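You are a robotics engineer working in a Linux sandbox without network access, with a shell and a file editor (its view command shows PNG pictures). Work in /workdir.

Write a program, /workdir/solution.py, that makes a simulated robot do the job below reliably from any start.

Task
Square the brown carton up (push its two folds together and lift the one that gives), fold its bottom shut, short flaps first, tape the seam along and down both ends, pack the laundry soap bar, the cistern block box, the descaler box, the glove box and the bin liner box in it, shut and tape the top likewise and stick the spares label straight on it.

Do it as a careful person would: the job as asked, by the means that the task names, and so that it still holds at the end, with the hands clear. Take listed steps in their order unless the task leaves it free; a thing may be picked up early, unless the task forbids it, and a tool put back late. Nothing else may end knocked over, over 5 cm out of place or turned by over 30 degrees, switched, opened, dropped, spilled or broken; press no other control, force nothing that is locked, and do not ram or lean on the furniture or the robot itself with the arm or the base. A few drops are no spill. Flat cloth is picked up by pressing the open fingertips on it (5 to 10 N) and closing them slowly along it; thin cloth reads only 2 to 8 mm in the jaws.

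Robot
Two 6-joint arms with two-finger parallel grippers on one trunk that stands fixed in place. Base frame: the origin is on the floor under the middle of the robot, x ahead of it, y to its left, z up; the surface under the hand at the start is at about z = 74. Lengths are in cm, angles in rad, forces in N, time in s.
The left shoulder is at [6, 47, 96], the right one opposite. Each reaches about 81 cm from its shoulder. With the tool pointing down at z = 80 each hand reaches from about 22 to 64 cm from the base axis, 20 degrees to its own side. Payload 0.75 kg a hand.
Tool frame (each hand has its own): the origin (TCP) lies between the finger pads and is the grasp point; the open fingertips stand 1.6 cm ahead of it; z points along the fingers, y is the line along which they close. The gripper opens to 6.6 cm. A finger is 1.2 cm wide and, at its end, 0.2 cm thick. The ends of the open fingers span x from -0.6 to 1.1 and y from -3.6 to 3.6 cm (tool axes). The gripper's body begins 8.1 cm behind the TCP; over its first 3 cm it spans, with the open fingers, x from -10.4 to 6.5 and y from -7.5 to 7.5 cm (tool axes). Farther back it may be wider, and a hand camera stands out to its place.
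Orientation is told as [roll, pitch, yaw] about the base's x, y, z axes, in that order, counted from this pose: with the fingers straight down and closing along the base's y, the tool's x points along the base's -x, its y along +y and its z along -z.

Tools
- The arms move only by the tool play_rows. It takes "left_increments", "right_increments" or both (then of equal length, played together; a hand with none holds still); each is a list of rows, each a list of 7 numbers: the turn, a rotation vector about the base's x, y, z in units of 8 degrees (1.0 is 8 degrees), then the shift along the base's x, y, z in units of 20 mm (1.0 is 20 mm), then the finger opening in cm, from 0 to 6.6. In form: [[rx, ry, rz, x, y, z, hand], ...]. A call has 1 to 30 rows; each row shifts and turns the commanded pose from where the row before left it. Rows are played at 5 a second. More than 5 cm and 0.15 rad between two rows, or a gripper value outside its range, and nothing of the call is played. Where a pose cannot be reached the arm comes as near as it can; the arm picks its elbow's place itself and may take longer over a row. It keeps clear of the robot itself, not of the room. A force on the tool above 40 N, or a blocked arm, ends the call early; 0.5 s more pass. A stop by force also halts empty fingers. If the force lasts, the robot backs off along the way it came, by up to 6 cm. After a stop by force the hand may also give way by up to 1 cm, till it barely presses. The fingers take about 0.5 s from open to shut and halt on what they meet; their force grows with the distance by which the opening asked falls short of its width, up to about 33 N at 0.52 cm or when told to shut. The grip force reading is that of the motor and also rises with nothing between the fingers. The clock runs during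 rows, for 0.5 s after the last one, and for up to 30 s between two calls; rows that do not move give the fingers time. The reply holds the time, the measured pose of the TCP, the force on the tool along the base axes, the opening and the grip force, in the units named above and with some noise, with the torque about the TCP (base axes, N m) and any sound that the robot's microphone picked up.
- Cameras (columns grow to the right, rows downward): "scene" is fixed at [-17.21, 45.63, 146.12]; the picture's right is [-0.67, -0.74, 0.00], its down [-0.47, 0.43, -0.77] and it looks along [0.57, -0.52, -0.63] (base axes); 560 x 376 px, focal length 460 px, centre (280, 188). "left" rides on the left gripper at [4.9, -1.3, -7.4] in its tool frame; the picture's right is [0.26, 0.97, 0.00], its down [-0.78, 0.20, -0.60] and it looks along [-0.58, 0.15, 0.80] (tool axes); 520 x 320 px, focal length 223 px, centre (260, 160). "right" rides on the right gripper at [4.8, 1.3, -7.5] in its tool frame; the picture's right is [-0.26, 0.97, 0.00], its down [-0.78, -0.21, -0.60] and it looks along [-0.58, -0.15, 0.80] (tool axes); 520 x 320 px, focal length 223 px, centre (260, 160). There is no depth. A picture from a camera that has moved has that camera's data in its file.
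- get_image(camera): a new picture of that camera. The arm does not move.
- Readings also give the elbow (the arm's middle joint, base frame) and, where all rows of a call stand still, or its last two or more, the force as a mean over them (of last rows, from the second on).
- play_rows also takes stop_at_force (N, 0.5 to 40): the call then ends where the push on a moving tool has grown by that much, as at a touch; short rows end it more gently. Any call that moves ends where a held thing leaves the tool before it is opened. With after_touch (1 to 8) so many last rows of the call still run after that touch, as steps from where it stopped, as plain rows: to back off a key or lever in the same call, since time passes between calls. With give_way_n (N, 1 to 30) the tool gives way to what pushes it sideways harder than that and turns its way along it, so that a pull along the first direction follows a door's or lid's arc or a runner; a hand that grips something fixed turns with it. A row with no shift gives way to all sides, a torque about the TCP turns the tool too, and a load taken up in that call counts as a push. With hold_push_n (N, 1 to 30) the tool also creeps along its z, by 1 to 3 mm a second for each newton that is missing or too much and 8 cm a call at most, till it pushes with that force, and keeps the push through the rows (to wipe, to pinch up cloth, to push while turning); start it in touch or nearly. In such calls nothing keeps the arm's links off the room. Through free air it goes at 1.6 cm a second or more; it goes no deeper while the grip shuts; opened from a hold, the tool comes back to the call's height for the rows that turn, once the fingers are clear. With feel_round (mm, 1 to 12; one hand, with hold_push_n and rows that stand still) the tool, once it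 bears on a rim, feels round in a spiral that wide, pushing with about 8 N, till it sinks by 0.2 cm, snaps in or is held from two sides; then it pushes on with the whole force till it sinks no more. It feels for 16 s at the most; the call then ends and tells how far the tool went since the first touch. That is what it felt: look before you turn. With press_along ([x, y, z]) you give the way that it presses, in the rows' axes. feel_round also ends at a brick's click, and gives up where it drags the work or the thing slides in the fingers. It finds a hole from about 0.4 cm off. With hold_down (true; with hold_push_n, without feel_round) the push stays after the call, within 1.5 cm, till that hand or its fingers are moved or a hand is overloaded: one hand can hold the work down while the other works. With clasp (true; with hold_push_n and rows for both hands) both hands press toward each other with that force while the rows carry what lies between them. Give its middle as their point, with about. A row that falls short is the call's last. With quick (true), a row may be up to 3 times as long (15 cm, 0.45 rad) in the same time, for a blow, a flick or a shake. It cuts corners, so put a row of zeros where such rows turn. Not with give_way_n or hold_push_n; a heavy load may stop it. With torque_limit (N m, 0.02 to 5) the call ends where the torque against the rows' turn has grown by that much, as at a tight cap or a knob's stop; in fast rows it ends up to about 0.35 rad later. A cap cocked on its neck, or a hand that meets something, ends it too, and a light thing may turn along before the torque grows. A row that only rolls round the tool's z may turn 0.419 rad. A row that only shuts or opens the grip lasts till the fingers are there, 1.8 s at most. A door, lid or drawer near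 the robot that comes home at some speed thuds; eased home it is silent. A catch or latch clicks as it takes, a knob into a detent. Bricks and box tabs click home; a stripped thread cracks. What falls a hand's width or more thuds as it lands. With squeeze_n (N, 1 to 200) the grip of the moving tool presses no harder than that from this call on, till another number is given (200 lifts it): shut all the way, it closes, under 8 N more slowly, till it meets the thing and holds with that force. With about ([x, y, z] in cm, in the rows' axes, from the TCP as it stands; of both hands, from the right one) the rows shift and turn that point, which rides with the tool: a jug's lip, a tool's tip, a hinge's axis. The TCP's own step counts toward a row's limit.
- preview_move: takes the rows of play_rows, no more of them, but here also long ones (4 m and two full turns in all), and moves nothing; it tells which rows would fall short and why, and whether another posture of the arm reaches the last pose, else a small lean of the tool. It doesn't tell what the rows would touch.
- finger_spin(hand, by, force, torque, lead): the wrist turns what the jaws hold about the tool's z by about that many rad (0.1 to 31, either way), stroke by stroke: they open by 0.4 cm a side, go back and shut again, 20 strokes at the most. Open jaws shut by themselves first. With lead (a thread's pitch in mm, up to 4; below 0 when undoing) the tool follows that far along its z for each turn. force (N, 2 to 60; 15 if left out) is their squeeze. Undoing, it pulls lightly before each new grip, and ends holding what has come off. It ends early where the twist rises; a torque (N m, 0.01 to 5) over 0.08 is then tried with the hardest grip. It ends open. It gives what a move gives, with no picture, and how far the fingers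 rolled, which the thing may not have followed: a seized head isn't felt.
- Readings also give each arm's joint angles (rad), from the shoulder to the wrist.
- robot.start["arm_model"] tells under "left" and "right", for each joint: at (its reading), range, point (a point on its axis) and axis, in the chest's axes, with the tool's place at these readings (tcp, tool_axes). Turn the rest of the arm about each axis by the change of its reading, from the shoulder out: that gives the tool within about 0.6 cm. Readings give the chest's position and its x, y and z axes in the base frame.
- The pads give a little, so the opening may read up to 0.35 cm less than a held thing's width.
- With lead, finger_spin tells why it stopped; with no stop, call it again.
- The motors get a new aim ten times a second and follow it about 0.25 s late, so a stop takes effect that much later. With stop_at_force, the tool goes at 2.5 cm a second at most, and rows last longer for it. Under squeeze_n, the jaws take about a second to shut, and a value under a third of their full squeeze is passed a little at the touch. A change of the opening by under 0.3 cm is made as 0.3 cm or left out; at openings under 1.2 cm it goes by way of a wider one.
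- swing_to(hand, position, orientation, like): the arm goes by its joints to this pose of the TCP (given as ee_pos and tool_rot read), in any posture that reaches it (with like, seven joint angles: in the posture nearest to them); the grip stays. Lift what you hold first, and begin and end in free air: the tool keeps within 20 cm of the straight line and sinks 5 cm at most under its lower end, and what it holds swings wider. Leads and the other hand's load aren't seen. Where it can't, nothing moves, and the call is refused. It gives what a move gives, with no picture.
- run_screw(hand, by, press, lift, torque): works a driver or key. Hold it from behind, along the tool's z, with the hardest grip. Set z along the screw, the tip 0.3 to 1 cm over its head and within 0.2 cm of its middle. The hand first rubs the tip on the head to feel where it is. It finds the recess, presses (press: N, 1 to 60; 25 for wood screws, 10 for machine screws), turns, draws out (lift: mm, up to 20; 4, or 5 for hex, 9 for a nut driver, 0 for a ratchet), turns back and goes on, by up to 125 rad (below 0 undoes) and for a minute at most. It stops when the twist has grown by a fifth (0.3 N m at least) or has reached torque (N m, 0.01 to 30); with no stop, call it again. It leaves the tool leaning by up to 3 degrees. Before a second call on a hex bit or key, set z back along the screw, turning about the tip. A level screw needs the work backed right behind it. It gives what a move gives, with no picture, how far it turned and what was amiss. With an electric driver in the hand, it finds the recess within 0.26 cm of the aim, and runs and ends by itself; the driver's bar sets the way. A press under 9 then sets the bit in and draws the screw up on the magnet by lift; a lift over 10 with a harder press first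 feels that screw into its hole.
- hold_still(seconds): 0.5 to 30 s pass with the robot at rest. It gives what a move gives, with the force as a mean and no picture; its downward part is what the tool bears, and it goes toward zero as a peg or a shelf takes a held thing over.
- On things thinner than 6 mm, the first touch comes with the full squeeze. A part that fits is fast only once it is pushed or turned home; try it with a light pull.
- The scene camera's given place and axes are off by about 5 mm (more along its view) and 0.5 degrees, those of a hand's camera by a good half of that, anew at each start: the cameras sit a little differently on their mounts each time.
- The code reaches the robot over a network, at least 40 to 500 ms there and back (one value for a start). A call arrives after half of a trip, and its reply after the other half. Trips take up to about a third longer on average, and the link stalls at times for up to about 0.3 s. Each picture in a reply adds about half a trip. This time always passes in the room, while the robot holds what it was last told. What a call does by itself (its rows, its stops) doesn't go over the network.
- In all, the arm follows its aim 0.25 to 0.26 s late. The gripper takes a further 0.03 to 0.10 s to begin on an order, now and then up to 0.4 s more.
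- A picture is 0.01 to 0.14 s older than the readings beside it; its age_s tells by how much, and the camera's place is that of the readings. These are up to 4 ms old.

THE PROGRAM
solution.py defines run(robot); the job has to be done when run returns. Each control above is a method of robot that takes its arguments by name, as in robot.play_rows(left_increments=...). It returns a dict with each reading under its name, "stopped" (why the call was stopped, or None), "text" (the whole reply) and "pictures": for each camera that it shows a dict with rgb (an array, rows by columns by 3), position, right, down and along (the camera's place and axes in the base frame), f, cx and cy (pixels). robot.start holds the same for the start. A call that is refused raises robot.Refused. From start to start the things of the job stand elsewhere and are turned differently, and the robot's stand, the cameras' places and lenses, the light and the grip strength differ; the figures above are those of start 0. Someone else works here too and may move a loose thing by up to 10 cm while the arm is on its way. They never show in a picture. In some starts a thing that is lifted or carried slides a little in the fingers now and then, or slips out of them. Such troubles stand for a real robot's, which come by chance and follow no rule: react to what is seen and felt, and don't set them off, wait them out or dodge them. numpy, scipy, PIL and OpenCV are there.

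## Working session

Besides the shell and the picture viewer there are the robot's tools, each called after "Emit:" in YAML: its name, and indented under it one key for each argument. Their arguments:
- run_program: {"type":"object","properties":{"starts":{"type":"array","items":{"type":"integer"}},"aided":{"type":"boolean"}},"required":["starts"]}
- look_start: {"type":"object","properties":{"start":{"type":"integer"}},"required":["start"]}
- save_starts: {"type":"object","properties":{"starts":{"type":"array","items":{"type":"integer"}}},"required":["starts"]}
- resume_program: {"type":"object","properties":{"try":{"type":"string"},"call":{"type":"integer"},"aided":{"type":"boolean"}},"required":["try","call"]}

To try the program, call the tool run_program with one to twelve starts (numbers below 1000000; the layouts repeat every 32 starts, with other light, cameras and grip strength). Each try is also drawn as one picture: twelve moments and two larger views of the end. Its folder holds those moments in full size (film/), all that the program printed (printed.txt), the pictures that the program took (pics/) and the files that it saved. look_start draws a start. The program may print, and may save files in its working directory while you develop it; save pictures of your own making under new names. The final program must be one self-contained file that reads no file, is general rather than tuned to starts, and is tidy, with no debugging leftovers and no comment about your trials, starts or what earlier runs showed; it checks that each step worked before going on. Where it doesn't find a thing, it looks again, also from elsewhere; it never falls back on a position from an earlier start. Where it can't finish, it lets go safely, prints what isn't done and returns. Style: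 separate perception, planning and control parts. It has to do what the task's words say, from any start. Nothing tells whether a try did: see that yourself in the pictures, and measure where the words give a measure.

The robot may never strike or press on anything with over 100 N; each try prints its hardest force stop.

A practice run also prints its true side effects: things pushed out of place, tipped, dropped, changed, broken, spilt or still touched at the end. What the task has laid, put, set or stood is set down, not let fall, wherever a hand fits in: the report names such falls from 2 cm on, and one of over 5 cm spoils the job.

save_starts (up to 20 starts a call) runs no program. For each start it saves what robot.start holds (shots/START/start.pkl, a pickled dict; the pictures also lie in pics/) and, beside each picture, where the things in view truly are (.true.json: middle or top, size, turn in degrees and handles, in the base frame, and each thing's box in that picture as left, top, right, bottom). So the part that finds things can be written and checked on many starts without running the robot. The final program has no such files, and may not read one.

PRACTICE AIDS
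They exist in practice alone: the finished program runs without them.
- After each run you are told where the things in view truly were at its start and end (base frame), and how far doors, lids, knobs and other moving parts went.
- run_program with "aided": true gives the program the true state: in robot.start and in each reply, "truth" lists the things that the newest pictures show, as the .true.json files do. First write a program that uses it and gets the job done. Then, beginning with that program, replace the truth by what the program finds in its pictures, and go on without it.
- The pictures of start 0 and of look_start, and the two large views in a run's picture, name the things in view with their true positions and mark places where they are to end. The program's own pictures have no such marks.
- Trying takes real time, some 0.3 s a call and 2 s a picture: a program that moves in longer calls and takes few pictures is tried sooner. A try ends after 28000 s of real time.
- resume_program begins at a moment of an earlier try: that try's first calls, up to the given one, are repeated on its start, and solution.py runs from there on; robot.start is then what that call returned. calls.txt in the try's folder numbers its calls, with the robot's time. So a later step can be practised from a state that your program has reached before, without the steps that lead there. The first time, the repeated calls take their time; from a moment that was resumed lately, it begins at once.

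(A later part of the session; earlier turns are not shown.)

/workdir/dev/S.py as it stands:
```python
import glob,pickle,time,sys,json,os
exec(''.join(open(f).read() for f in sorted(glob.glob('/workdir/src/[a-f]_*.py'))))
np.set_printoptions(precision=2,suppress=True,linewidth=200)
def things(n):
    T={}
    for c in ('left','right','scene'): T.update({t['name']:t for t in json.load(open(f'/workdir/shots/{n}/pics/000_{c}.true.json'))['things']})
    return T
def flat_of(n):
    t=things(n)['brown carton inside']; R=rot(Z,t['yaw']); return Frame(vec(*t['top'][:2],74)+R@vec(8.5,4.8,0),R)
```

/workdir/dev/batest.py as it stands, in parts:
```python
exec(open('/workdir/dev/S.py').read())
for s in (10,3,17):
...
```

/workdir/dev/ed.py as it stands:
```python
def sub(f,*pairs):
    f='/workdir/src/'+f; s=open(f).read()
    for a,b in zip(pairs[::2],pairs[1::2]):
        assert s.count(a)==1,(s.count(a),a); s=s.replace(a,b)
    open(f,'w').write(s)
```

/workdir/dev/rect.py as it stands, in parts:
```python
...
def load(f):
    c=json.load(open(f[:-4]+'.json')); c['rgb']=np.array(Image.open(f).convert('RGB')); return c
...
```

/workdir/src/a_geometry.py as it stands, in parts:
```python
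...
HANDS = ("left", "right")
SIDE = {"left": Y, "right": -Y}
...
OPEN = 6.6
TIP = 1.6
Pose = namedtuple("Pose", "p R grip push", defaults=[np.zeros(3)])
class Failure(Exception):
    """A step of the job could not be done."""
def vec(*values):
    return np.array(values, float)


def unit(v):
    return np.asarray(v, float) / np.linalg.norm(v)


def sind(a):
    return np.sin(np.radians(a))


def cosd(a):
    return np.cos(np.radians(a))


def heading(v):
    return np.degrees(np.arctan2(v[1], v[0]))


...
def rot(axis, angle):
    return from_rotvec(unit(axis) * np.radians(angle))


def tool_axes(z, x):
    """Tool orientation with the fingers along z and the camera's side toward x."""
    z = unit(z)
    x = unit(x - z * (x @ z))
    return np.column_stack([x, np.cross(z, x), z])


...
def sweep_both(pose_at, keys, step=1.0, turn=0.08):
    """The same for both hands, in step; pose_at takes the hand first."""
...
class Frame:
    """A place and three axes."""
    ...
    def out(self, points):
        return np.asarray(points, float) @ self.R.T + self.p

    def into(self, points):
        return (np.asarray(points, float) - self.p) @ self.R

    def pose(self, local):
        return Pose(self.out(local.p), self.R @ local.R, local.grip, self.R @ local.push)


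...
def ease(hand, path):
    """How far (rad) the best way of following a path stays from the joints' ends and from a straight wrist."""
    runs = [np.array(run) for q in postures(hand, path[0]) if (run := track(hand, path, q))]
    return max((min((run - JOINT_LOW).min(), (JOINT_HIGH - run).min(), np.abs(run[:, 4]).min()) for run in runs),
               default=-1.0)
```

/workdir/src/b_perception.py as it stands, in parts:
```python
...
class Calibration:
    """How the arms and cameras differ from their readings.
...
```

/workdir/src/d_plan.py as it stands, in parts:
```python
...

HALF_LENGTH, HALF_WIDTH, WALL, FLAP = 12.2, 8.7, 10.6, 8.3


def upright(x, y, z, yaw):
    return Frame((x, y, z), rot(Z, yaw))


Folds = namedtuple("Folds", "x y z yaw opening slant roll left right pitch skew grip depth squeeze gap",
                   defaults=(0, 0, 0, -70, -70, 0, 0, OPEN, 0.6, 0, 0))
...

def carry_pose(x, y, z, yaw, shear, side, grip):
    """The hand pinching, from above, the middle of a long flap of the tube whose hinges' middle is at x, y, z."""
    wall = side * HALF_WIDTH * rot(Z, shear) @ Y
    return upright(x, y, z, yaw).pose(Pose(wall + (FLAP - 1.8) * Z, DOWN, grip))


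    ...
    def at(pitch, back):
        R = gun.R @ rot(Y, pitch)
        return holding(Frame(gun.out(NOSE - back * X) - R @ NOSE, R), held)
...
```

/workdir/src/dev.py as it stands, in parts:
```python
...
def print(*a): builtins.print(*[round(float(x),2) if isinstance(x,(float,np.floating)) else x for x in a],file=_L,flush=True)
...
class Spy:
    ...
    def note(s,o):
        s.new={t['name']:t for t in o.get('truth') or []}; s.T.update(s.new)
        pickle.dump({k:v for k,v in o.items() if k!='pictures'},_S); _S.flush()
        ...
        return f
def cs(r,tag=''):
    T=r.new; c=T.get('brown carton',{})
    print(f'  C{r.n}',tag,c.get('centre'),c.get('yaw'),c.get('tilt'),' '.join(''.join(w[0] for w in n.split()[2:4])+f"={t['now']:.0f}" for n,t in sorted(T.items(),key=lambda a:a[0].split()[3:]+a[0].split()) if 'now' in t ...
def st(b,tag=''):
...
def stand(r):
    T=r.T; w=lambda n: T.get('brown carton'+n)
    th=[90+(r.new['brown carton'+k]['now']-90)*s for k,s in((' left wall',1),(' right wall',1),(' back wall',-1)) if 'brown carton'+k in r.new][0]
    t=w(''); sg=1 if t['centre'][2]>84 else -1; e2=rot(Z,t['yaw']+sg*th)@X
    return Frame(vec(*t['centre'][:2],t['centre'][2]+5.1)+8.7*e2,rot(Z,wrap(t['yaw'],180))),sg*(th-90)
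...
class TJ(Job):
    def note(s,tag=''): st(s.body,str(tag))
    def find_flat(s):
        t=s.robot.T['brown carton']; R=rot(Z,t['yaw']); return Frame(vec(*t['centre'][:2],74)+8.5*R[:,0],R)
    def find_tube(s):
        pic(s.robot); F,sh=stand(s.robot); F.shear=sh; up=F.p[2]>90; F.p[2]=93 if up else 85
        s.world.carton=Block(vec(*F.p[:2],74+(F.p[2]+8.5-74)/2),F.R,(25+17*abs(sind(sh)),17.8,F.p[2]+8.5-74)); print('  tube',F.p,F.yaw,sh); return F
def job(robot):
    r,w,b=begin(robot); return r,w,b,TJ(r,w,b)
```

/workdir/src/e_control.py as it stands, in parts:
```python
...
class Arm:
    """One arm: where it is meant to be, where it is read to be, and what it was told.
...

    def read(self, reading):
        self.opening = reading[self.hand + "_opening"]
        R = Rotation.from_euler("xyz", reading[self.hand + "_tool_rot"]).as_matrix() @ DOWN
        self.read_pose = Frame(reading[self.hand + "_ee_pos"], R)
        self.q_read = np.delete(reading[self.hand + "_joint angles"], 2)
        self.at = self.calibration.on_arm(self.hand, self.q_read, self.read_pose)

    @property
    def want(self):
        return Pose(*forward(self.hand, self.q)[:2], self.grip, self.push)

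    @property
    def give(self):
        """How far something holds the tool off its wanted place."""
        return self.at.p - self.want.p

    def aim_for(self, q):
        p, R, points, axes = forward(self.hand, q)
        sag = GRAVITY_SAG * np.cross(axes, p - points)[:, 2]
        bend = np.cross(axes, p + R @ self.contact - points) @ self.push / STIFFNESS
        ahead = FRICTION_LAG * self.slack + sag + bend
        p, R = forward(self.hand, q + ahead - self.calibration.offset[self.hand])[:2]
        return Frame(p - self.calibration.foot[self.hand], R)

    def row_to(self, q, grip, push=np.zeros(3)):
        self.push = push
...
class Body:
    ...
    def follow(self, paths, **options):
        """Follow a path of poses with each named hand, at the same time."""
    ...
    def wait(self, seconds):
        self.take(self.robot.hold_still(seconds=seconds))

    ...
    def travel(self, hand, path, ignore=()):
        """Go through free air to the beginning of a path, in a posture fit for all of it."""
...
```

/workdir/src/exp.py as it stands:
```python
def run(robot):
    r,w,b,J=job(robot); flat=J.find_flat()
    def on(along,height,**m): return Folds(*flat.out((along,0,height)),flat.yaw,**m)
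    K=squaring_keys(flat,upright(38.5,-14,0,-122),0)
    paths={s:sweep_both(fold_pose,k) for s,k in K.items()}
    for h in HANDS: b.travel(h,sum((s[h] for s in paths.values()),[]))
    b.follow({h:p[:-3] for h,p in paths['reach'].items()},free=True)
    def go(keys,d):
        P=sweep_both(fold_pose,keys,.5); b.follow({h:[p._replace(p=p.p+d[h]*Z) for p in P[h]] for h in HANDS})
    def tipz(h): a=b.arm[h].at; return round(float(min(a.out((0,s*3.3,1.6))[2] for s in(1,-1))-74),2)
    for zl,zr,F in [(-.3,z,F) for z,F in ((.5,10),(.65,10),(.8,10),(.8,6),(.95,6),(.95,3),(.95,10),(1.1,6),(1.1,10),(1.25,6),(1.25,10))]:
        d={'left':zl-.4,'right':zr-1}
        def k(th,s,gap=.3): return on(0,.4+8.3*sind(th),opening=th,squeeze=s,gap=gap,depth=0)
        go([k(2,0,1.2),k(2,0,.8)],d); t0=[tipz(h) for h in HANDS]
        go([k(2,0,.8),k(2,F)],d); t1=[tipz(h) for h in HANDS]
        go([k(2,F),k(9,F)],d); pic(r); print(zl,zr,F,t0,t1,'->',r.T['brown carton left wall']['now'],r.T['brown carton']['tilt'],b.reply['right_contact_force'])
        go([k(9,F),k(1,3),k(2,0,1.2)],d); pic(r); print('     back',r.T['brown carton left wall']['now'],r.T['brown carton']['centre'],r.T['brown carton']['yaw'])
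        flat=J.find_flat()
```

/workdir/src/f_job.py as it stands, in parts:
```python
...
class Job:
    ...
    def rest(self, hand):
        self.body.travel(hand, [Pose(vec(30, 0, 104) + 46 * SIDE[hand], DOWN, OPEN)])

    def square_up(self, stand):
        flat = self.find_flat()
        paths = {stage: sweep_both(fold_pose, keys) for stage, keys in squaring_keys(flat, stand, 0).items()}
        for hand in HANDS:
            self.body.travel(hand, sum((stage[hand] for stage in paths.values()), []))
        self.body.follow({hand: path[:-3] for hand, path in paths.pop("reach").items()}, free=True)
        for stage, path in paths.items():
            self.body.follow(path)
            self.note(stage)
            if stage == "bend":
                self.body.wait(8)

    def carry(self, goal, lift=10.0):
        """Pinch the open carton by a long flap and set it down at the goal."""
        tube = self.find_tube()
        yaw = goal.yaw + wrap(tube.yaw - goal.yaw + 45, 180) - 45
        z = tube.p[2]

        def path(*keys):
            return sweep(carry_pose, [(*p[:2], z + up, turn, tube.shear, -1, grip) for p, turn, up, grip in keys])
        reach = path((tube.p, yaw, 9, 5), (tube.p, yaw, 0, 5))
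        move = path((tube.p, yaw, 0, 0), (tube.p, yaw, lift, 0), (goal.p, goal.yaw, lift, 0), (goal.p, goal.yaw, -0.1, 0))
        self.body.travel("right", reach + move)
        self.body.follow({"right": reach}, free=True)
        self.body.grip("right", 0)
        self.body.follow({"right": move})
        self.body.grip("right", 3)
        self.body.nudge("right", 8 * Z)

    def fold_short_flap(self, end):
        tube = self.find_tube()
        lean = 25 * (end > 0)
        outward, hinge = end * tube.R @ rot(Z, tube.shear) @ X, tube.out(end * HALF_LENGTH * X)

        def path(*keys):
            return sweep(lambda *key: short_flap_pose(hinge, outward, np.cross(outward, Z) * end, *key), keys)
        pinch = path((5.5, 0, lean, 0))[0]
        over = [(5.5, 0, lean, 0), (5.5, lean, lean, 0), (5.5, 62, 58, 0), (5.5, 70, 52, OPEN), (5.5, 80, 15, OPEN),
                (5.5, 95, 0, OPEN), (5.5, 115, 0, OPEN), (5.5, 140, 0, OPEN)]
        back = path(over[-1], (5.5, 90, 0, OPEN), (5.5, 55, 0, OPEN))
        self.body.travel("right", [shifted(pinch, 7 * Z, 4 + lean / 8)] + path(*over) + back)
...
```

```bash
cd /workdir; python3 - <<'E'
import re
f='/workdir/src/d_plan.py'; s=open(f).read()
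a=s.index('Folds = '); b=s.index('def carry_pose')
s=s[:a]+'''Folds = namedtuple("Folds", "x y z yaw opening slant roll left right pitch skew grip left_depth right_depth squeeze gap",
                   defaults=(0, 0, -70, -70, 0, 0, OPEN, 0.7, 0, 0, 0))


def fold_pose(hand, *key):
    """A hand with its open jaws round one of the two folds of the carton, seen as a four-sided tube.

    x, y, z is the tube's middle and yaw the way from the left fold to the right one. Its
    walls stand at `opening` to each other, the lower long one at `slant`; `roll` stands it
    on end. `left` and `right` tell how steeply the hands point, the depths how far past
    the folds their fingertips reach.
    """
    k, inward = Folds(*key), SIDE[hand][1]

    def way(angle, sign=1):
        return vec(sign * cosd(angle), 0, sind(angle))
    half = 12.1 * way(k.slant) + 8.6 * way(k.slant + k.opening)
    slope, wall, depth, skew = ((k.left, k.slant, k.left_depth, k.skew) if hand == "left" else
                                (k.right, -k.slant - k.opening, k.right_depth, 0))
    z, across = way(slope, inward), inward * unit(half)
    aside = k.grip / 2 - depth * max(0.0, np.tan(np.radians(slope - wall)))
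    p = -inward * half - k.gap * across + (depth - TIP) * z + aside * way(slope + 90, inward)
    tube = Frame((k.x, k.y, k.z), rot(Z, k.yaw) @ rot(X, -k.roll))
    return tube.pose(Pose(p, tool_axes(z, -Y) @ rot(Y, -k.pitch - skew), k.grip, k.squeeze * across))


def squaring_keys(flat, stand, skew, rise=0.0):
    """By stages, from above the flat carton to the squared tube, standing bottom up at `stand`.

    The right fold gives only if it is pushed at the height of its crease; `rise` trims that height.
    """
    def lying(opening, **more):
        middle = flat.out((8.6 * (cosd(opening) - 1), 0, 0.4 + 8.6 * sind(opening)))
        return Folds(*middle, flat.yaw, opening, skew=skew, right_depth=-rise)._replace(**more)

    def in_air(height, opening, depth, **more):
        return Folds(*flat.out((-1, 0, height)), flat.yaw, opening, skew=skew, left_depth=depth, right_depth=depth, **more)
    apart, pressed = lying(2, gap=1.2), lying(2, squeeze=11)
    ajar = lying(38, left=-45, right=-75, squeeze=4, left_depth=0.6, right_depth=0.3)
    lifted = in_air(21, 90, 1.5, slant=-35, left=0, right=-10, grip=3, squeeze=3)
    aloft = lifted._replace(x=38.5, y=stand.p[1], z=flat.p[2] + 23, yaw=-90, skew=0)
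    on_end = aloft._replace(roll=90, pitch=30)
    down = on_end._replace(x=stand.p[0], z=flat.p[2] + 13.6, yaw=stand.yaw + 35, right=0)
    bent = down._replace(opening=130, slant=-44, left=10, right=-10, left_depth=0.9, right_depth=0.9, grip=4)
    loose = down._replace(opening=80, slant=-32, left=-10, right=10, squeeze=0, grip=5)
    return {
        "reach": [apart._replace(z=apart.z + 9), apart._replace(z=apart.z + 1.5)],
        "touch": [apart._replace(z=apart.z + 1.5), apart._replace(right_depth=1.5)],
        "press": [apart, lying(2), pressed],
        "open": [pressed, lying(12, left=-67, right=-72, squeeze=11), lying(25, left=-57, right=-75, squeeze=7), ajar],
        "stand": [ajar, in_air(8, 50, 0.8, slant=-8, left=-33, right=-58, grip=3.5, squeeze=4),
                  in_air(13, 70, 1.2, slant=-25, left=-20, right=-35, grip=3, squeeze=3.5),
                  lifted, aloft, on_end, down._replace(z=on_end.z), down],
        "bend": [down, bent],
        "leave": [bent, loose, loose._replace(gap=3.5), loose._replace(gap=3.5, z=down.z + 10)]}


'''+s[b:]
open(f,'w').write(s)
f='/workdir/src/f_job.py'; s=open(f).read()
a=s.index('    def square_up'); b=s.index('    def carry')
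s=s[:a]+'''    def square_up(self, stand):
        flat = self.find_flat()

        def paths(stage, rise=0.0, way=1):
            return sweep_both(fold_pose, squaring_keys(flat, stand, 0, rise)[stage][::way], 0.8)
        for hand in HANDS:
            self.body.travel(hand, sum((paths(stage)[hand] for stage in squaring_keys(flat, stand, 0)), []))
        self.body.follow(paths("reach"), free=True)
        self.body.follow(paths("touch"))
        for arm in self.arm.values():
            arm.stands_on(self.world.table)
        self.prise(paths)
        self.note('open')
        for k in zip(*(lambda a:(a,a[1:]))(squaring_keys(flat, stand, 0)['stand'])):
            self.body.follow(sweep_both(fold_pose,k,.8)); self.note(k[1].opening)
        self.body.follow(paths("bend"))
        self.body.wait(8)
        self.note('bent')
        self.body.follow(paths("leave"))

    def prise(self, paths):
        """Push the folds together and lift the right one, until they have come nearer to each other."""
        def apart():
            return np.linalg.norm(self.arm["left"].lowest_tip - self.arm["right"].lowest_tip)
        rise = 0.1
        for height in (1.08, 1.08, 1.08, 0.97, 0.97, 1.2, 1.2, 1.08):
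            self.body.follow(paths("press", rise))
            miss, before = self.world.table + height - self.arm["right"].lowest_tip[2], apart()
            self.note(f'miss {miss:.2f} {before:.2f}')
            if abs(miss) < 0.14:
                self.body.follow(paths("open", rise))
                self.note(f'apart {apart():.2f}')
                if apart() < before - 1.2:
                    return
                self.body.follow(paths("open", rise, -1))
            self.body.follow(paths("press", rise, -1))
            rise += np.clip(0.8 * miss, -0.3, 0.3)
        raise Failure("the carton does not open")

'''+s[b:]
open(f,'w').write(s)
E
PYTHONPATH=dev python3 - <<'E'
from ed import sub
sub('e_control.py','''    def aim_for(self, q):''','''    @property
    def lowest_tip(self):
        return min(self.at.out([(0, side * self.opening / 2, TIP) for side in (1, -1)]), key=lambda p: p[2])

    def stands_on(self, height):
        """A fingertip that rests on a known height tells the arm's own height best."""
        error = np.clip(height - self.lowest_tip[2], -0.5, 0.5) * Z
        self.calibration.foot[self.hand] += error
        self.at.p += error

    def aim_for(self, q):''')
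E
dev/b <<'E'
def run(robot):
    r,w,b,J=job(robot)
    J.square_up(upright(38.5,-14,0,-122)); J.find_tube(); J.rest('left')
    J.carry(upright(35,-6,0,5)); J.fold_short_flap(-1); J.fold_short_flap(1); J.find_tube(); cs(r)
E
sed -i "s/def note(s,tag=''): st(s.body,str(tag))/def note(s,tag=''): pic(s.robot); st(s.body,str(tag))/" src/dev.py; dev/b k; dev/dry 039_start10 0 300
```

```text
, -12.6, 74.2] -81.0 0 bw=178
  C40 miss 0.00 33.55 l[-2.2 -3.5  1.8] r[-1.3  4.   0.6] [38.3, -12.6, 74.2] -81.0 0 bw=178
  C42 apart 36.09 l[-0.8 -1.2  1.6] r[0.  1.6 1.1] [38.3, -12.6, 74.2] -81.0 0 bw=178
EXC Failure('the carton does not open') [('run', 970), ('square_up', 839), ('prise', 865)]
```

Emit:
resume_program:
  try: "047_start10"
  call: 1
  aided: true

```text
start 10: the program ran to its end; ended at 153 s after 84 calls; force stops 0; side effects: none; picture: runs/051_start10/film.png
truly, at the start (base frame, cm): brown carton middle [38.3, -12.6, 74.2], turned -81.0 degrees; laundry soap bar middle [36.8, 33.6, 75.7], turned 66.0 degrees; brown carton inside top [33.6, -13.3, 82.8], turned -81.0 degrees; cistern block box middle [28.8, 13.2, 75.5], turned -10.0 degrees; descaler box middle [25.2, 26.7, 75.8], turned -92.0 degrees; glove box middle [28.2, -46.0, 75.9], turned 1.0 degrees; bin liner box middle [47.2, -48.7, 76.0], turned 1.0 degrees; spares label middle [44.1, 13.5, 81.5], turned -108.0 degrees; brown carton back bottom flap middle [31.3, -30.8, 75.2], turned to 0.0 degrees (shut 90.0, open 0.0); brown carton back wall middle [40.9, -29.3, 75.2], turned to 178.0 degrees (shut 90.0, open 0.0); brown carton front bottom flap middle [28.7, -14.0, 74.2], turned to 0.0 degrees (shut 90.0, open 0.0); brown carton left bottom flap middle [28.6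, -10.5, 74.9], turned to 0.0 degrees (shut 90.0, open 0.0); brown carton left wall middle [37.7, -9.1, 74.9], turned to 2.0 degrees (shut 90.0, open 0.0); brown carton back top flap middle [50.4, -27.9, 75.2], turned to 0.0 degrees (shut 90.0, open 0.0); brown carton front top flap middle [47.8, -11.1, 74.2], turned to 0.0 degrees (shut 90.0, open 0.0); brown carton left top flap middle [46.9, -7.7, 74.9], turned to 0.0 degrees (shut 90.0, open 0.0)
truly, at the end (base frame, cm): brown carton middle [39.0, -7.2, 74.2], turned -89.0 degrees; laundry soap bar middle [36.8, 33.6, 75.7], turned 66.0 degrees; brown carton inside top [34.3, -7.3, 82.8], turned -89.0 degrees; cistern block box middle [28.8, 13.2, 75.5], turned -10.0 degrees; descaler box middle [25.2, 26.7, 75.8], turned -92.0 degrees; glove box middle [28.2, -46.0, 75.9], turned 1.0 degrees; bin liner box middle [47.2, -48.7, 76.0], turned 1.0 degrees; spares label middle [44.1, 13.5, 81.5], turned -108.0 degrees; brown carton back bottom flap middle [29.8, -23.3, 80.7], turned to 0.2 degrees (shut 90.0, open 0.0); brown carton back wall middle [39.5, -23.0, 80.7], turned to 158.9 degrees (shut 90.0, open 0.0); brown carton right bottom flap middle [30.3, -27.4, 77.3], turned to 0.4 degrees (shut 90.0, open 0.0); brown carton right wall middle [39.6, -27.2, 77.3], turned to 21.1 degrees (shut 90.0, open 0.0); brown carton back top flap middle [49.1, -22.8, 80.7], turned to 0.0 degrees (shut 90.0, open 0.0); brown carton left bottom flap middle [29.7, -3.3, 77.6], turned to 0.2 degrees (shut 90.0, open 0.0); brown carton front bottom flap middle [29.4, -7.4, 74.2], turned to 0.6 degrees (shut 90.0, open 0.0); brown carton right top flap middle [48.8, -26.9, 77.3], turned to 1.0 degrees (shut 90.0, open 0.0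)
truly, parts that move: brown carton back bottom flap turns from 90 (shut) to 0 (open) degrees: 0 at the start, 0 to 0.2 on the way, 0.2 at the end; brown carton back wall turns from 90 (shut) to 0 (open) degrees: 178 at the start, 73 to 178 on the way, 158.9 at the end; brown carton front bottom flap turns from 90 (shut) to 0 (open) degrees: 0 at the start, 0 to 0.7 on the way, 0.6 at the end; brown carton left bottom flap turns from 90 (shut) to 0 (open) degrees: 0 at the start, 0 to 0.2 on the way, 0.2 at the end; brown carton left wall turns from 90 (shut) to 0 (open) degrees: 2 at the start, 2 to 107 on the way, 25.8 at the end; brown carton back top flap turns from 90 (shut) to 0 (open) degrees: 0 at the start, 0 to 0 on the way, 0 at the end; brown carton front top flap turns from 90 (shut) to 0 (open) degrees: 0 at the start, 0 to 1.3 on the way, 1 at the end; brown carton left top flap turns from 90 (shut) to 0 (open) degrees: 0 at the start, 0 to 0 on the way, -0 at the end
```

```bash
cd /workdir; dev/l 200 | sed 's/np.float64//g'
```

```text
/workdir/runs/051_start10 85 153.2 s get_image
  C7 miss 0.17 40.84 l[ 0.6 -0.1  0.3] r[-0.4  0.1 -0.2] [38.4, -12.7, 74.2] -82.0 0 bw=178
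  C10 miss 0.07 40.89 l[0.4 0.  0.3] r[-0.4  0.3 -0.2] [38.4, -12.5, 74.2] -82.0 0 bw=178
  C12 apart 38.81 l[ 0.4 -0.   0.1] r[ 0.2 -0.1 -0. ] [38.6, -12.7, 74.2] -81.0 0 bw=143 lw=37
  C13 open l[ 0.4 -0.   0.1] r[ 0.2 -0.1 -0. ] [38.6, -12.7, 74.2] -81.0 0 bw=143 lw=37
  C15 50 l[ 0.1  0.6 -1.1] r[ 0.1 -0.2  0.1] [38.6, -13.5, 75.2] -81.0 5 bw=134 lw=46
  C17 70 l[-0.1  0.  -0.3] r[0.2 0.1 0.3] [38.6, -14.5, 79.6] -81.0 27 bw=103 lw=77
  C19 90 l[-0.5 -0.4 -0. ] r[-0.2  0.7 -0.1] [38.4, -16.0, 85.7] -81.0 41 bw=76 lw=104
  C21 90 l[-0.7 -0.5 -0.6] r[-0.4  0.7 -0.1] [37.8, -10.2, 87.3] -90.0 39 bw=76 lw=104
  C23 90 l[-0.8 -0.6  0.1] r[-0.2  0.7  0.1] [35.6, -10.2, 88.1] -114.0 52 bw=74 lw=106
  C25 90 l[-0.7 -0.6 -0.4] r[-0.3  0.6 -0. ] [35.4, -10.4, 87.8] -112.0 50 bw=73 lw=107
  C27 90 l[-1.  -0.9  0.2] r[-0.5  0.8 -0. ] [39.5, -9.6, 81.7] -90.0 39 bw=140 lw=40
  C30 bent l[-0.1  0.3 -0.2] r[ 1.  -0.8  0.3] [38.6, -10.1, 83.2] -86.0 45 bw=137 lw=43
  tube [ 33.16 -14.94  85.  ] -82.0 52.1
  tube [ 33.16 -14.94  85.  ] -82.0 52.1
  tube [ 33.16 -14.94  85.  ] -82.0 52.1
  C47 (5.5, 0, 0, 0) l[-0.   0.1 -0. ] r[-0.1  0.1  0.1] [37.5, -7.4, 77.9] -82.0 18 bw=142 lw=38
  C49 (5.5, 62, 58, 0) l[-0.   0.1 -0. ] r[ 0.  -0.1  0.2] [37.5, -7.4, 77.9] -82.0 18 bw=148 lw=32
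  C51 (5.5, 70, 52, 6.6) l[-0.   0.1 -0. ] r[-0.1 -0.1  0.4] [38.8, -7.3, 74.2] -88.0 0 bw=154 lw=26
  C53 (5.5, 80, 15, 6.6) l[-0.   0.1 -0. ] r[-0.2 -0.  -0.2] [38.8, -7.3, 74.2] -88.0 0 bw=154 lw=26
  C55 (5.5, 95, 0, 6.6) l[-0.   0.1 -0. ] r[-0.2 -0.  -0.2] [38.8, -7.3, 74.2] -88.0 0 bw=154 lw=26
  C57 (5.5, 115, 0, 6.6) l[-0.   0.1 -0. ] r[ 0.  -0.   0.4] [38.8, -7.3, 74.2] -88.0 0 bw=154 lw=26
  C59 (5.5, 140, 0, 6.6) l[-0.   0.1 -0. ] r[0.  0.  0.3] [38.8, -7.3, 74.2] -88.0 0 bw=154 lw=26
  tube [ 35.29 -15.26  85.  ] -88.0 64.2
  C68 (5.5, 25, 25, 0) l[-0.   0.1 -0. ] r[0.1 0.  0.2] [38.8, -7.3, 74.2] -88.0 0 bw=154
  C70 (5.5, 62, 58, 0) l[-0.   0.1 -0. ] r[-0.  -0.1 -0. ] [38.8, -7.3, 74.2] -88.0 0 bw=154
  C72 (5.5, 70, 52, 6.6) l[-0.   0.1 -0. ] r[ 0.1 -0.2  0. ] [39.0, -7.3, 74.2] -89.0 0 bw=157
  C74 (5.5, 80, 15, 6.6) l[-0.   0.1 -0. ] r[0.1 0.1 0.2] [39.0, -7.3, 74.2] -89.0 0 bw=157
  C76 (5.5, 95, 0, 6.6) l[-0.   0.1 -0. ] r[ 0.1 -0.   0.2] [39.0, -7.3, 74.2] -89.0 0 bw=157
  C78 (5.5, 115, 0, 6.6) l[-0.   0.1 -0. ] r[-0.  -0.1  0.1] [39.0, -7.3, 74.2] -89.0 0 bw=157
  C80 (5.5, 140, 0, 6.6) l[-0.   0.1 -0. ] r[0.  0.1 0.2] [39.0, -7.2, 74.2] -89.0 0 bw=159
  tube [ 36.01 -15.37  85.  ] -89.0 68.9
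  C84  [39.0, -7.2, 74.2] -89.0 0 bw=159
```

```bash
cd /workdir; ls runs/051_start10/pics/*.png | wc -l; dev/z 3 480 38 -16 88 26 4:10
```

```text
33
```

View /workdir/v/a.png

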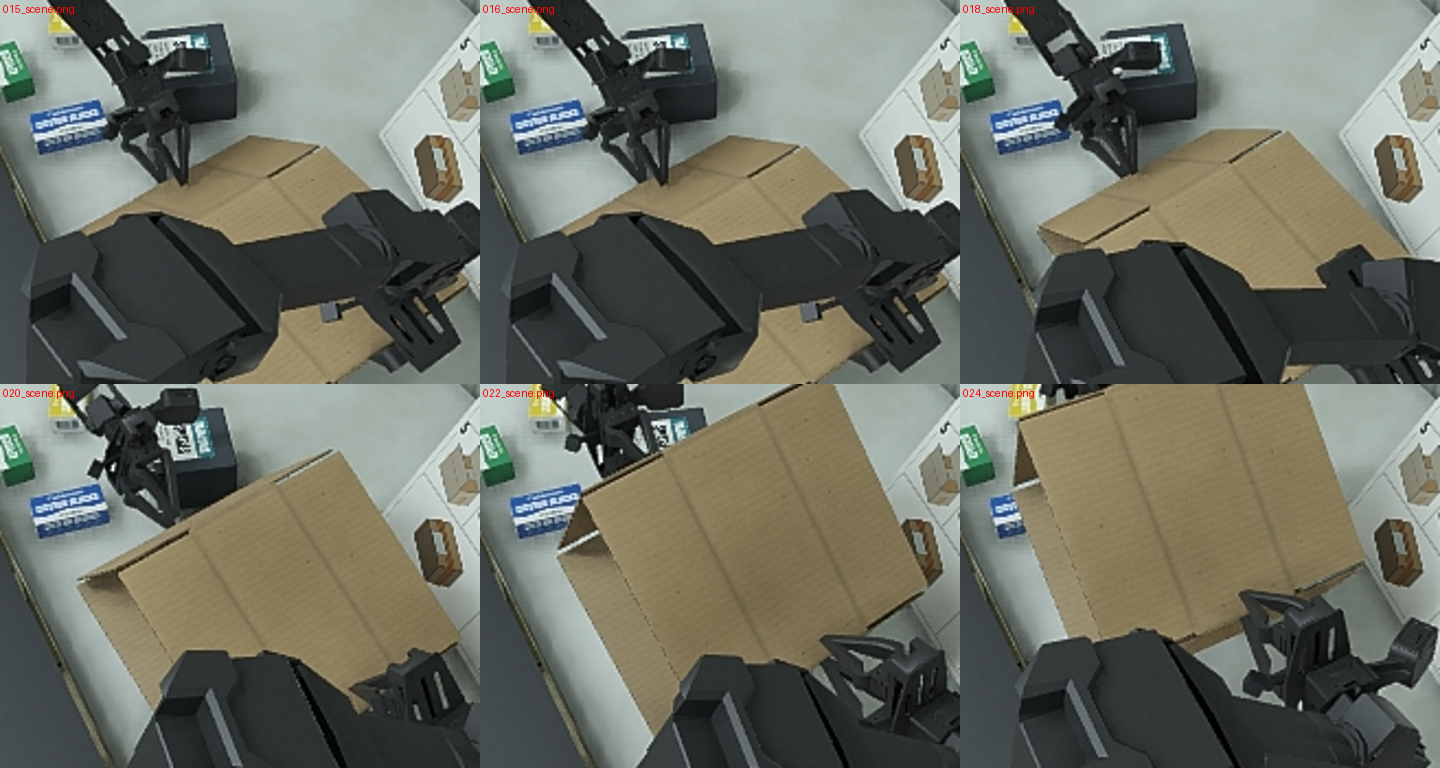

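```bash
cd /workdir; cat >> dev/S.py <<'E'
def replies(run):
    f=open(sorted(glob.glob(f'/workdir/runs/{run}*'))[-1]+'/replies.pkl','rb'); Rs=[]
    try:
        while 1: Rs.append(pickle.load(f))
    except EOFError: return Rs
def cal10():
    C=Calibration(); C.offset={'right':np.radians([-.99,-.12,.15,3.49,-.5,-.76]),'left':np.radians([-1.54,-.11,-.39,4.38,2.31,-3.63])}; C.foot={'right':vec(-.09,-.36,.03),'left':vec(.37,.17,-.05)}; return C
E
cat > /tmp/t1.py <<'E'
exec(open('/workdir/dev/S.py').read())
Rs=replies('051')
for k in (12,14,16,18,20,22,24,26):
    T={t['name']:vec(*t['centre']) for t in Rs[k+1]['truth'] if 'centre' in t}; g=lambda n:T.get('brown carton'+n)
    F,K,L,R=g(''),g(' back wall'),g(' left wall'),g(' right wall')
    if F is not None and K is not None: M=(F+K)/2
    elif L is not None and R is not None: M=(L+R)/2
    else: print(k,'?',[n for n in T if 'carton' in n]); continue
    if F is None: F=2*M-K if K is not None else None
    if L is None: L=2*M-R if R is not None else None
    if F is None or L is None: print(k,'??');continue
    A=F+L-M; Cc=2*M-A; out=[]
    for h,P in(('left',A),('right',Cc)):
        a=Arm(h,Rs[k],cal10()); out.append((a.at.into(P)-1.6*Z).round(1)); out.append(round(a.opening,1)); out.append(Rs[k][h+'_contact_force'])
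    print(k,*out)
E
python3 /tmp/t1.py
```

```text
Traceback (most recent call last):
  File "/tmp/t1.py", line 14, in <module>
    a=Arm(h,Rs[k],cal10()); out.append((a.at.into(P)-1.6*Z).round(1)); out.append(round(a.opening,1)); out.append(Rs[k][h+'_contact_force'])
  File "<string>", line 650, in __init__
  File "<string>", line 656, in read
KeyError: 'left_opening'
```

```bash
cd /workdir; sed -i 's/        while 1: Rs.append(pickle.load(f))/        while 1: Rs.append({**(Rs[-1] if Rs else {}),**pickle.load(f)})/' dev/S.py; sed -i 's/Rs\[k+1\]/Rs[k]/; s/(12,14,16,18,20,22,24,26)/(13,15,17,19,21,23,25,27)/' /tmp/t1.py; python3 /tmp/t1.py
```

```text
13 [ 0.1  3.3 -0.4] 6.6 [5.3, 0.0, -3.4] [ 0.  -3.5 -0. ] 6.6 [2.4, -6.0, -3.4]
15 [ 0.   2.  -0.3] 3.6 [4.2, 1.3, -7.8] [ 0.1 -1.8 -0.1] 3.6 [-4.1, -8.0, 4.5]
17 [-0.1  1.7 -0.4] 3.1 [5.7, -4.6, -5.9] [ 0.2 -1.6 -0.2] 3.0 [-3.7, -5.2, 4.9]
19 [-0.1  1.6 -0.4] 3.1 [-3.3, 7.0, 2.5] [ 0.1 -1.6 -0.2] 3.0 [1.0, -2.1, 2.3]
21 [-0.1  1.6 -0.4] 3.1 [6.8, -5.0, -6.0] [ 0.1 -1.7 -0.1] 3.0 [6.5, -2.4, -4.5]
23 [-1.3 -1.6  0.6] 3.1 [-6.5, 6.6, -0.3] [-1.9  2.4  0.9] 3.0 [-6.4, -1.3, 0.0]
25 [-1.2 -1.8  0.6] 3.1 [8.8, -6.5, -3.0] [-1.3  2.1  1.1] 3.0 [7.9, -1.5, -2.6]
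27 [ 1.7 -2.6 -2. ] 3.1 [-1.7, 0.7, 2.6] [-15.1   0.4  -2.1] 3.0 [-0.3, -0.9, 2.6]
```

```bash
cd /workdir; python3 - <<'E'
f='/workdir/src/d_plan.py'; s=open(f).read()
a=s.index('    def in_air('); b=s.index('def carry_pose')
s=s[:a]+'''    def in_air(height, opening, **more):
        return Folds(*flat.out((-1, 0, height)), flat.yaw, opening, skew=skew, left_depth=0.1, squeeze=3.5, **more)

    def standing(opening, reach=3.0, **more):
        slant = -heading(HALF_LENGTH * X + HALF_WIDTH * rot(Z, opening) @ X)
        depth, lean = reach * cosd(opening / 2), 0.6 * (slant + opening / 2)
        return down._replace(opening=opening, slant=slant, left=lean, right=-lean, left_depth=depth, right_depth=depth,
                             grip=2 * reach * sind(opening / 2), squeeze=0)._replace(**more)
    apart, pressed = lying(2, gap=1.2), lying(2, squeeze=11)
    ajar = lying(40, left=-45, right=-72, squeeze=4, left_depth=0.5)
    slack = lying(11, left=-55, right=-55, left_depth=0.5, gap=0.2)
    seated = ajar._replace(right=-58, right_depth=2.0)
    lifted = in_air(21, 90, slant=-35, left=0, right=-10, grip=3, right_depth=1.5)
    aloft = lifted._replace(x=38.5, y=stand.p[1], z=flat.p[2] + 23, yaw=-90, skew=0)
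    on_end = aloft._replace(roll=90, pitch=30)
    down = on_end._replace(x=stand.p[0], z=flat.p[2] + 13.6, yaw=stand.yaw + 35)
    bent, loose = standing(132, squeeze=2), standing(68, grip=5)
    return {
        "reach": [apart._replace(z=apart.z + 9), apart._replace(z=apart.z + 1.5)],
        "touch": [apart._replace(z=apart.z + 1.5), apart._replace(right_depth=1.5)],
        "press": [apart, lying(2), pressed],
        "open": [pressed, lying(12, left=-67, right=-72, squeeze=11), lying(25, left=-57, right=-75, squeeze=7), ajar],
        "seat": [ajar, slack, slack._replace(right_depth=2.0), seated],
        "stand": [seated, in_air(8, 52, slant=-8, left=-33, right=-50, grip=3.5, right_depth=2.0),
                  in_air(13, 70, slant=-25, left=-20, right=-25, grip=3, right_depth=1.8),
                  lifted, aloft, on_end, down._replace(z=on_end.z), down],
        "bend": [down, standing(50, left_depth=0, right_depth=2, grip=3.5), standing(50, grip=3.5), standing(90), bent],
        "leave": [bent, standing(90), loose, loose._replace(gap=3), loose._replace(gap=3, z=down.z + 10)]}


'''+s[b:]
open(f,'w').write(s)
E
PYTHONPATH=dev python3 - <<'E'
from ed import sub
sub('f_job.py','''        self.note('open')
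        for k in zip(*(lambda a:(a,a[1:]))(squaring_keys(flat, stand, 0)['stand'])):
            self.body.follow(sweep_both(fold_pose,k,.8)); self.note(k[1].opening)
        self.body.follow(paths("bend"))
''','''        self.body.wait(4)
        for stage in ('seat','stand','bend'):
          for k in zip(*(lambda a:(a,a[1:]))(squaring_keys(flat, stand, 0)[stage])):
            self.body.follow(sweep_both(fold_pose,k,.8)); self.note(k[1].opening)
''')
sub('dev.py','def cs(r,tag=\'\'):\n    T=r.new; c=T.get(\'brown carton\',{})\n    print(f\'  C{r.n}\',tag,','def cs(r,tag=\'\'):\n    T=r.new; c=T.get(\'brown carton\',{})\n    print(f\'  C{r.n}\',tag,')
E
cat >> src/dev.py <<'E'
def corners(r,b):
    g=lambda n:(lambda t:None if t is None else vec(*t['centre']))(r.new.get('brown carton'+n))
    F,K,L,R=g(''),g(' back wall'),g(' left wall'),g(' right wall')
    M=(F+K)/2 if F is not None and K is not None else (L+R)/2 if L is not None and R is not None else None
    if M is None or (F is None and K is None) or (L is None and R is None): return ''
    A=(F if F is not None else 2*M-K)+(L if L is not None else 2*M-R)-M
    return f" A{(b.arm['left'].at.into(A)-1.6*Z).round(1)} C{(b.arm['right'].at.into(2*M-A)-1.6*Z).round(1)}"
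E
sed -i "s/pic(s.robot); st(s.body,str(tag))/pic(s.robot); st(s.body,str(tag)+(corners(s.robot,s.body) if s.world.carton is None else ''))/" src/dev.py; dev/b k
cat > /tmp/t1.py <<'E'
exec(open('/workdir/dev/S.py').read())
def tot(flat,stand):
    st=squaring_keys(flat,stand,0); keys=sum(st.values(),[]); P=sweep_both(fold_pose,keys,3,0.2)
    return [round(float(ease(h,P[h])),2) for h in HANDS]
flat=flat_of(10)
for y in (-6,-14,-22):
    print(y,[(yaw,*tot(flat,upright(38.5,y,0,yaw))) for yaw in (-135,-125,-115)])
E
python3 /tmp/t1.py
```

```text
-6 [(-135, 0.3, 0.44), (-125, 0.3, 0.44), (-115, 0.3, 0.44)]
-14 [(-135, 0.3, 0.44), (-125, 0.3, 0.44), (-115, 0.28, 0.44)]
-22 [(-135, 0.28, 0.44), (-125, 0.3, 0.44), (-115, 0.12, 0.42)]
```

Emit:
resume_program:
  try: "047_start10"
  call: 1
  aided: true

```text
start 10: the program ran to its end; ended at 108 s after 54 calls; force stops 0; side effects: none; picture: runs/052_start10/film.png
truly, at the start (base frame, cm): brown carton middle [38.3, -12.6, 74.2], turned -81.0 degrees; laundry soap bar middle [36.8, 33.6, 75.7], turned 66.0 degrees; brown carton inside top [33.6, -13.3, 82.8], turned -81.0 degrees; cistern block box middle [28.8, 13.2, 75.5], turned -10.0 degrees; descaler box middle [25.2, 26.7, 75.8], turned -92.0 degrees; glove box middle [28.2, -46.0, 75.9], turned 1.0 degrees; bin liner box middle [47.2, -48.7, 76.0], turned 1.0 degrees; spares label middle [44.1, 13.5, 81.5], turned -108.0 degrees; brown carton back bottom flap middle [31.3, -30.8, 75.2], turned to 0.0 degrees (shut 90.0, open 0.0); brown carton back wall middle [40.9, -29.3, 75.2], turned to 178.0 degrees (shut 90.0, open 0.0); brown carton front bottom flap middle [28.7, -14.0, 74.2], turned to 0.0 degrees (shut 90.0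, open 0.0); brown carton left bottom flap middle [28.6, -10.5, 74.9], turned to 0.0 degrees (shut 90.0, open 0.0); brown carton left wall middle [37.7, -9.1, 74.9], turned to 2.0 degrees (shut 90.0, open 0.0); brown carton back top flap middle [50.4, -27.9, 75.2], turned to 0.0 degrees (shut 90.0, open 0.0); brown carton front top flap middle [47.8, -11.1, 74.2], turned to 0.0 degrees (shut 90.0, open 0.0); brown carton left top flap middle [46.9, -7.7, 74.9], turned to 0.0 degrees (shut 90.0, open 0.0)
truly, at the end (base frame, cm): brown carton middle [36.7, -7.2, 74.2], turned -86.0 degrees; laundry soap bar middle [36.8, 33.6, 75.7], turned 66.0 degrees; brown carton inside top [32.0, -7.4, 82.8], turned -86.0 degrees; cistern block box middle [28.8, 13.2, 75.5], turned -10.0 degrees; descaler box middle [25.2, 26.7, 75.8], turned -92.0 degrees; glove box middle [28.2, -46.0, 75.9], turned 1.0 degrees; bin liner box middle [47.2, -48.7, 76.0], turned 1.0 degrees; spares label middle [43.9, 14.4, 81.5], turned -101.0 degrees; brown carton left bottom flap middle [27.3, -4.2, 75.3], turned to -0.3 degrees (shut 90.0, open 0.0); brown carton front bottom flap middle [27.1, -7.7, 74.2], turned to 0.6 degrees (shut 90.0, open 0.0); brown carton left wall middle [36.5, -3.6, 75.3], turned to 5.1 degrees (shut 90.0, open 0.0); brown carton back bottom flap middle [28.2, -24.6, 76.1], turned to -0.7 degrees (shut 90.0, open 0.0); brown carton back wall middle [37.8, -24.1, 76.1], turned to 174.9 degrees (shut 90.0, open 0.0); brown carton left top flap middle [45.8, -3.0, 75.3], turned to -0.2 degrees (shut 90.0, open 0.0); brown carton front top flap middle [46.4, -6.6, 74.2], turned to 0.6 degrees (shut 90.0, open 0.0); brown carton back top flap middle [47.4, -23.5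, 76.1], turned to -1.0 degrees (shut 90.0, open 0.0)
truly, parts that move: brown carton back bottom flap turns from 90 (shut) to 0 (open) degrees: 0 at the start, -0.7 to 0 on the way, -0.7 at the end; brown carton back wall turns from 90 (shut) to 0 (open) degrees: 178 at the start, 138.9 to 178 on the way, 174.9 at the end; brown carton front bottom flap turns from 90 (shut) to 0 (open) degrees: 0 at the start, -3.1 to 0.6 on the way, 0.6 at the end; brown carton left bottom flap turns from 90 (shut) to 0 (open) degrees: 0 at the start, -0.3 to 3.3 on the way, -0.3 at the end; brown carton left wall turns from 90 (shut) to 0 (open) degrees: 2 at the start, 2 to 41.1 on the way, 5.1 at the end; brown carton back top flap turns from 90 (shut) to 0 (open) degrees: 0 at the start, -4.5 to 0 on the way, -1 at the end; brown carton front top flap turns from 90 (shut) to 0 (open) degrees: 0 at the start, 0 to 5.9 on the way, 0.6 at the end; brown carton left top flap turns from 90 (shut) to 0 (open) degrees: 0 at the start, -8.4 to 0.7 on the way, -0.2 at the end
```

```bash
cd /workdir; dev/l 200 | sed 's/np.float64//g'
```

```text
/workdir/runs/052_start10 55 108.2 s get_image
  C7 miss 0.11 40.87 A[ 0.3  3.3 -0.4] C[ 0.  -3.3 -0. ] l[0.5 0.  0.3] r[-0.4  0.2 -0.1] [38.3, -12.6, 74.2] -82.0 0 bw=178
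  C9 apart 38.34 A[ 0.1  3.4 -0.3] C[-0.  -3.4 -0.2] l[ 0.2 -0.2  0.1] r[-0.   0.2 -0.1] [38.4, -12.8, 74.2] -81.0 0 bw=139 lw=41
  C12 11 A[ 0.2  3.2 -0.3] C[ 0.  -2.7 -0. ] l[ 0.2 -0.   0.1] r[0.2 0.2 0.1] [38.3, -12.5, 74.2] -81.0 0 bw=167 lw=13
  C14 11 A[ 0.2  3.3 -0.3] C[-0.2 -2.8 -2.2] l[ 0.2 -0.   0.1] r[-0.1  0.2 -0. ] [38.3, -12.5, 74.2] -81.0 0 bw=167 lw=13
  C16 40 A[-0.3  3.5 -0.2] C[-0.2 -3.4 -5.2] l[-0.3 -0.5  0.2] r[-0.5  1.1 -0.2] [38.3, -13.0, 75.7] -81.0 7 bw=150 lw=30
  C18 52 A[-0.3  2.  -0.2] C[-0.3 -2.  -5.4] l[-0.4  0.3 -1.3] r[0.  0.2 0.1] [38.4, -12.9, 79.6] -80.0 17 bw=178
  ! 19 ['heard: thud', 'stopped in row 12 (right hand): the held thing left the tool; the commanded pose is now the measured one']
  C20 70 A[-0.2 10.1  6.1] C[-0.6 -0.5 -6.7] l[-0.  0. -0.] r[0. 0. 0.] [39.6, -16.2, 78.0] -81.0 18 bw=168 lw=12
  C22 90 A[-1.1 22.8 -3.9] C[-0.1  1.6 -4.2] l[-0.4 -0.8  0.8] r[-0.2  1.1  0.4] [39.0, -13.1, 80.1] -82.0 30 bw=168 lw=12
  C24 90 A[-0.3 24.6 -2.7] C[-0.3  1.7 -4. ] l[-0.7 -1.   0.5] r[-0.3  0.9  0.3] [38.2, -7.8, 81.0] -89.0 35 bw=172 lw=8
  C26 90 A[-16.   -2.9  -0.3] C[-0.7 -0.1 -3.3] l[-0.8 -1.2  1.1] r[0.  0.7 0.7] [40.5, -3.3, 87.2] -98.0 51 bw=170 lw=10
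  C28 90 A[-15.5  -4.   -0.1] C[-0.7 -0.1 -3.3] l[-0.6 -1.1  0.8] r[0.  0.5 0.7] [40.8, -3.4, 87.3] -97.0 51 bw=170 lw=10
  C30 90 A[-9.  -3.  -3.2] C[-0.6 -0.3 -3.6] l[-0.3 -1.2  1.9] r[ 1.  -2.5  1. ] [40.9, -4.8, 84.1] -92.0 43 fb=-3 lb=3 bt=-4 lt=-8 bw=178
  C32 50 A[-5.1 -1.6  1. ] C[-0.3 -0.  -3.3] l[ 0.5 -0.1  1.2] r[0.2 0.2 0.6] [40.8, -5.0, 84.5] -92.0 45 bt=-3 bw=178
  C34 50 A[-6.5 -1.6 -0.9] C[-0.4  0.  -3.3] l[1.2 0.4 1.3] r[ 0.4 -0.4  0.7] [40.4, -5.0, 84.4] -91.0 44 lt=-6 bw=178
  C36 90 A[-8.8 -2.5 -3.7] C[-0.2 -0.1 -3.8] l[1.  0.1 1.3] r[ 1.6 -2.9  0.7] [40.3, -4.8, 84.1] -91.0 40 bw=178
  ! 37 ['stopped in row 8 (right hand): the arm was blocked; the commanded pose is now the measured one']
  C38 132 A[-11.8  -3.2  -7.3] C[ 0.3 -1.1 -5.7] l[ 0.  0. -0.] r[ 0. -0.  0.] [40.1, -3.1, 83.5] -91.0 36 ft=6 lt=-5 bw=178
  C40 bent A[-11.8  -3.2  -7.3] C[ 0.3 -1.1 -5.7] l[-0. -0. -0.] r[ 0. -0.  0.] [40.1, -3.1, 83.5] -92.0 36 ft=6 lt=-5 bw=178
  tube [ 38.39 -18.47  93.  ] -83.0 -79.0
  tube [ 38.39 -18.47  93.  ] -83.0 -79.0
  tube [ 36.53 -15.9   85.  ] -86.0 84.9
EXC Failure('the right arm finds no way to where it has to go') [('run', 986), ('fold_short_flap', 903), ('travel', 813)]
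```

```bash
cd /workdir; PYTHONPATH=dev python3 - <<'E'
from ed import sub
sub('d_plan.py',
'''        middle = flat.out((8.6 * (cosd(opening) - 1), 0, 0.4 + 8.6 * sind(opening)))''','''        middle = flat.out((8.6 * (cosd(opening) - 1), -HANG, 0.4 + 8.6 * sind(opening)))''',
'''Folds(*flat.out((-1, 0, height)), flat.yaw, opening, skew=skew, left_depth=0.1, squeeze=3.5, **more)''',
'''Folds(*flat.out((-1, -HANG, height)), flat.yaw, opening, skew=skew, left_depth=0.1, squeeze=3.5, **more)''',
'''    slack = lying(11, left=-55, right=-55, left_depth=0.5, gap=0.2)
    seated = ajar._replace(right=-58, right_depth=2.0)
    lifted = in_air(21, 90, slant=-35, left=0, right=-10, grip=3, right_depth=1.5)
''','''    lifted = in_air(21, 90, slant=-35, left=0, right=-15, grip=2)
''',
'''    on_end = aloft._replace(roll=90, pitch=30)
    down = on_end._replace(x=stand.p[0], z=flat.p[2] + 13.6, yaw=stand.yaw + 35)''','''    on_end = aloft._replace(roll=90)
    down = on_end._replace(x=stand.p[0], z=flat.p[2] + 13.5 + HANG, yaw=stand.yaw + 35, pitch=25)''',
'''        "seat": [ajar, slack, slack._replace(right_depth=2.0), seated],
        "stand": [seated, in_air(8, 52, slant=-8, left=-33, right=-50, grip=3.5, right_depth=2.0),
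                  in_air(13, 70, slant=-25, left=-20, right=-25, grip=3, right_depth=1.8),
''','''        "stand": [ajar, in_air(8, 52, slant=-8, left=-33, right=-55, grip=3),
                  in_air(13, 70, slant=-25, left=-15, right=-30, grip=2),
''',
'standing(50, left_depth=0, right_depth=2, grip=3.5), standing(50, grip=3.5)','standing(45, 0, grip=2), standing(45, grip=3.5)',
'''    p = -inward * half - k.gap * across + (depth - TIP) * z + aside * way(slope + 90, inward)
    tube = Frame((k.x, k.y, k.z), rot(Z, k.yaw) @ rot(X, -k.roll))
    return tube.pose(Pose(p, tool_axes(z, -Y) @ rot(Y, -k.pitch - skew), k.grip, k.squeeze * across))''',
'''    tips = -inward * half - k.gap * across + depth * z + aside * way(slope + 90, inward)
    R = tool_axes(z, -Y) @ rot(Y, -k.pitch - skew)
    tube = Frame((k.x, k.y, k.z), rot(Z, k.yaw) @ rot(X, -k.roll))
    return tube.pose(Pose(tips - TIP * R[:, 2], R, k.grip, k.squeeze * across))''',
'HALF_LENGTH, HALF_WIDTH, WALL, FLAP = 12.2, 8.7, 10.6, 8.3\n','HALF_LENGTH, HALF_WIDTH, WALL, FLAP = 12.2, 8.7, 10.6, 8.3\nHANG = 1.2\n')
sub('f_job.py',"        self.body.wait(4)\n        for stage in ('seat','stand','bend'):","        for stage in ('stand','bend'):")
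E
dev/b k; python3 /tmp/t1.py
```

```text
-6 [(-135, 0.31, 0.45), (-125, 0.31, 0.45), (-115, 0.31, 0.45)]
-14 [(-135, 0.31, 0.33), (-125, 0.31, 0.33), (-115, 0.31, 0.33)]
-22 [(-135, 0.31, 0.19), (-125, 0.31, 0.19), (-115, 0.19, 0.19)]
```

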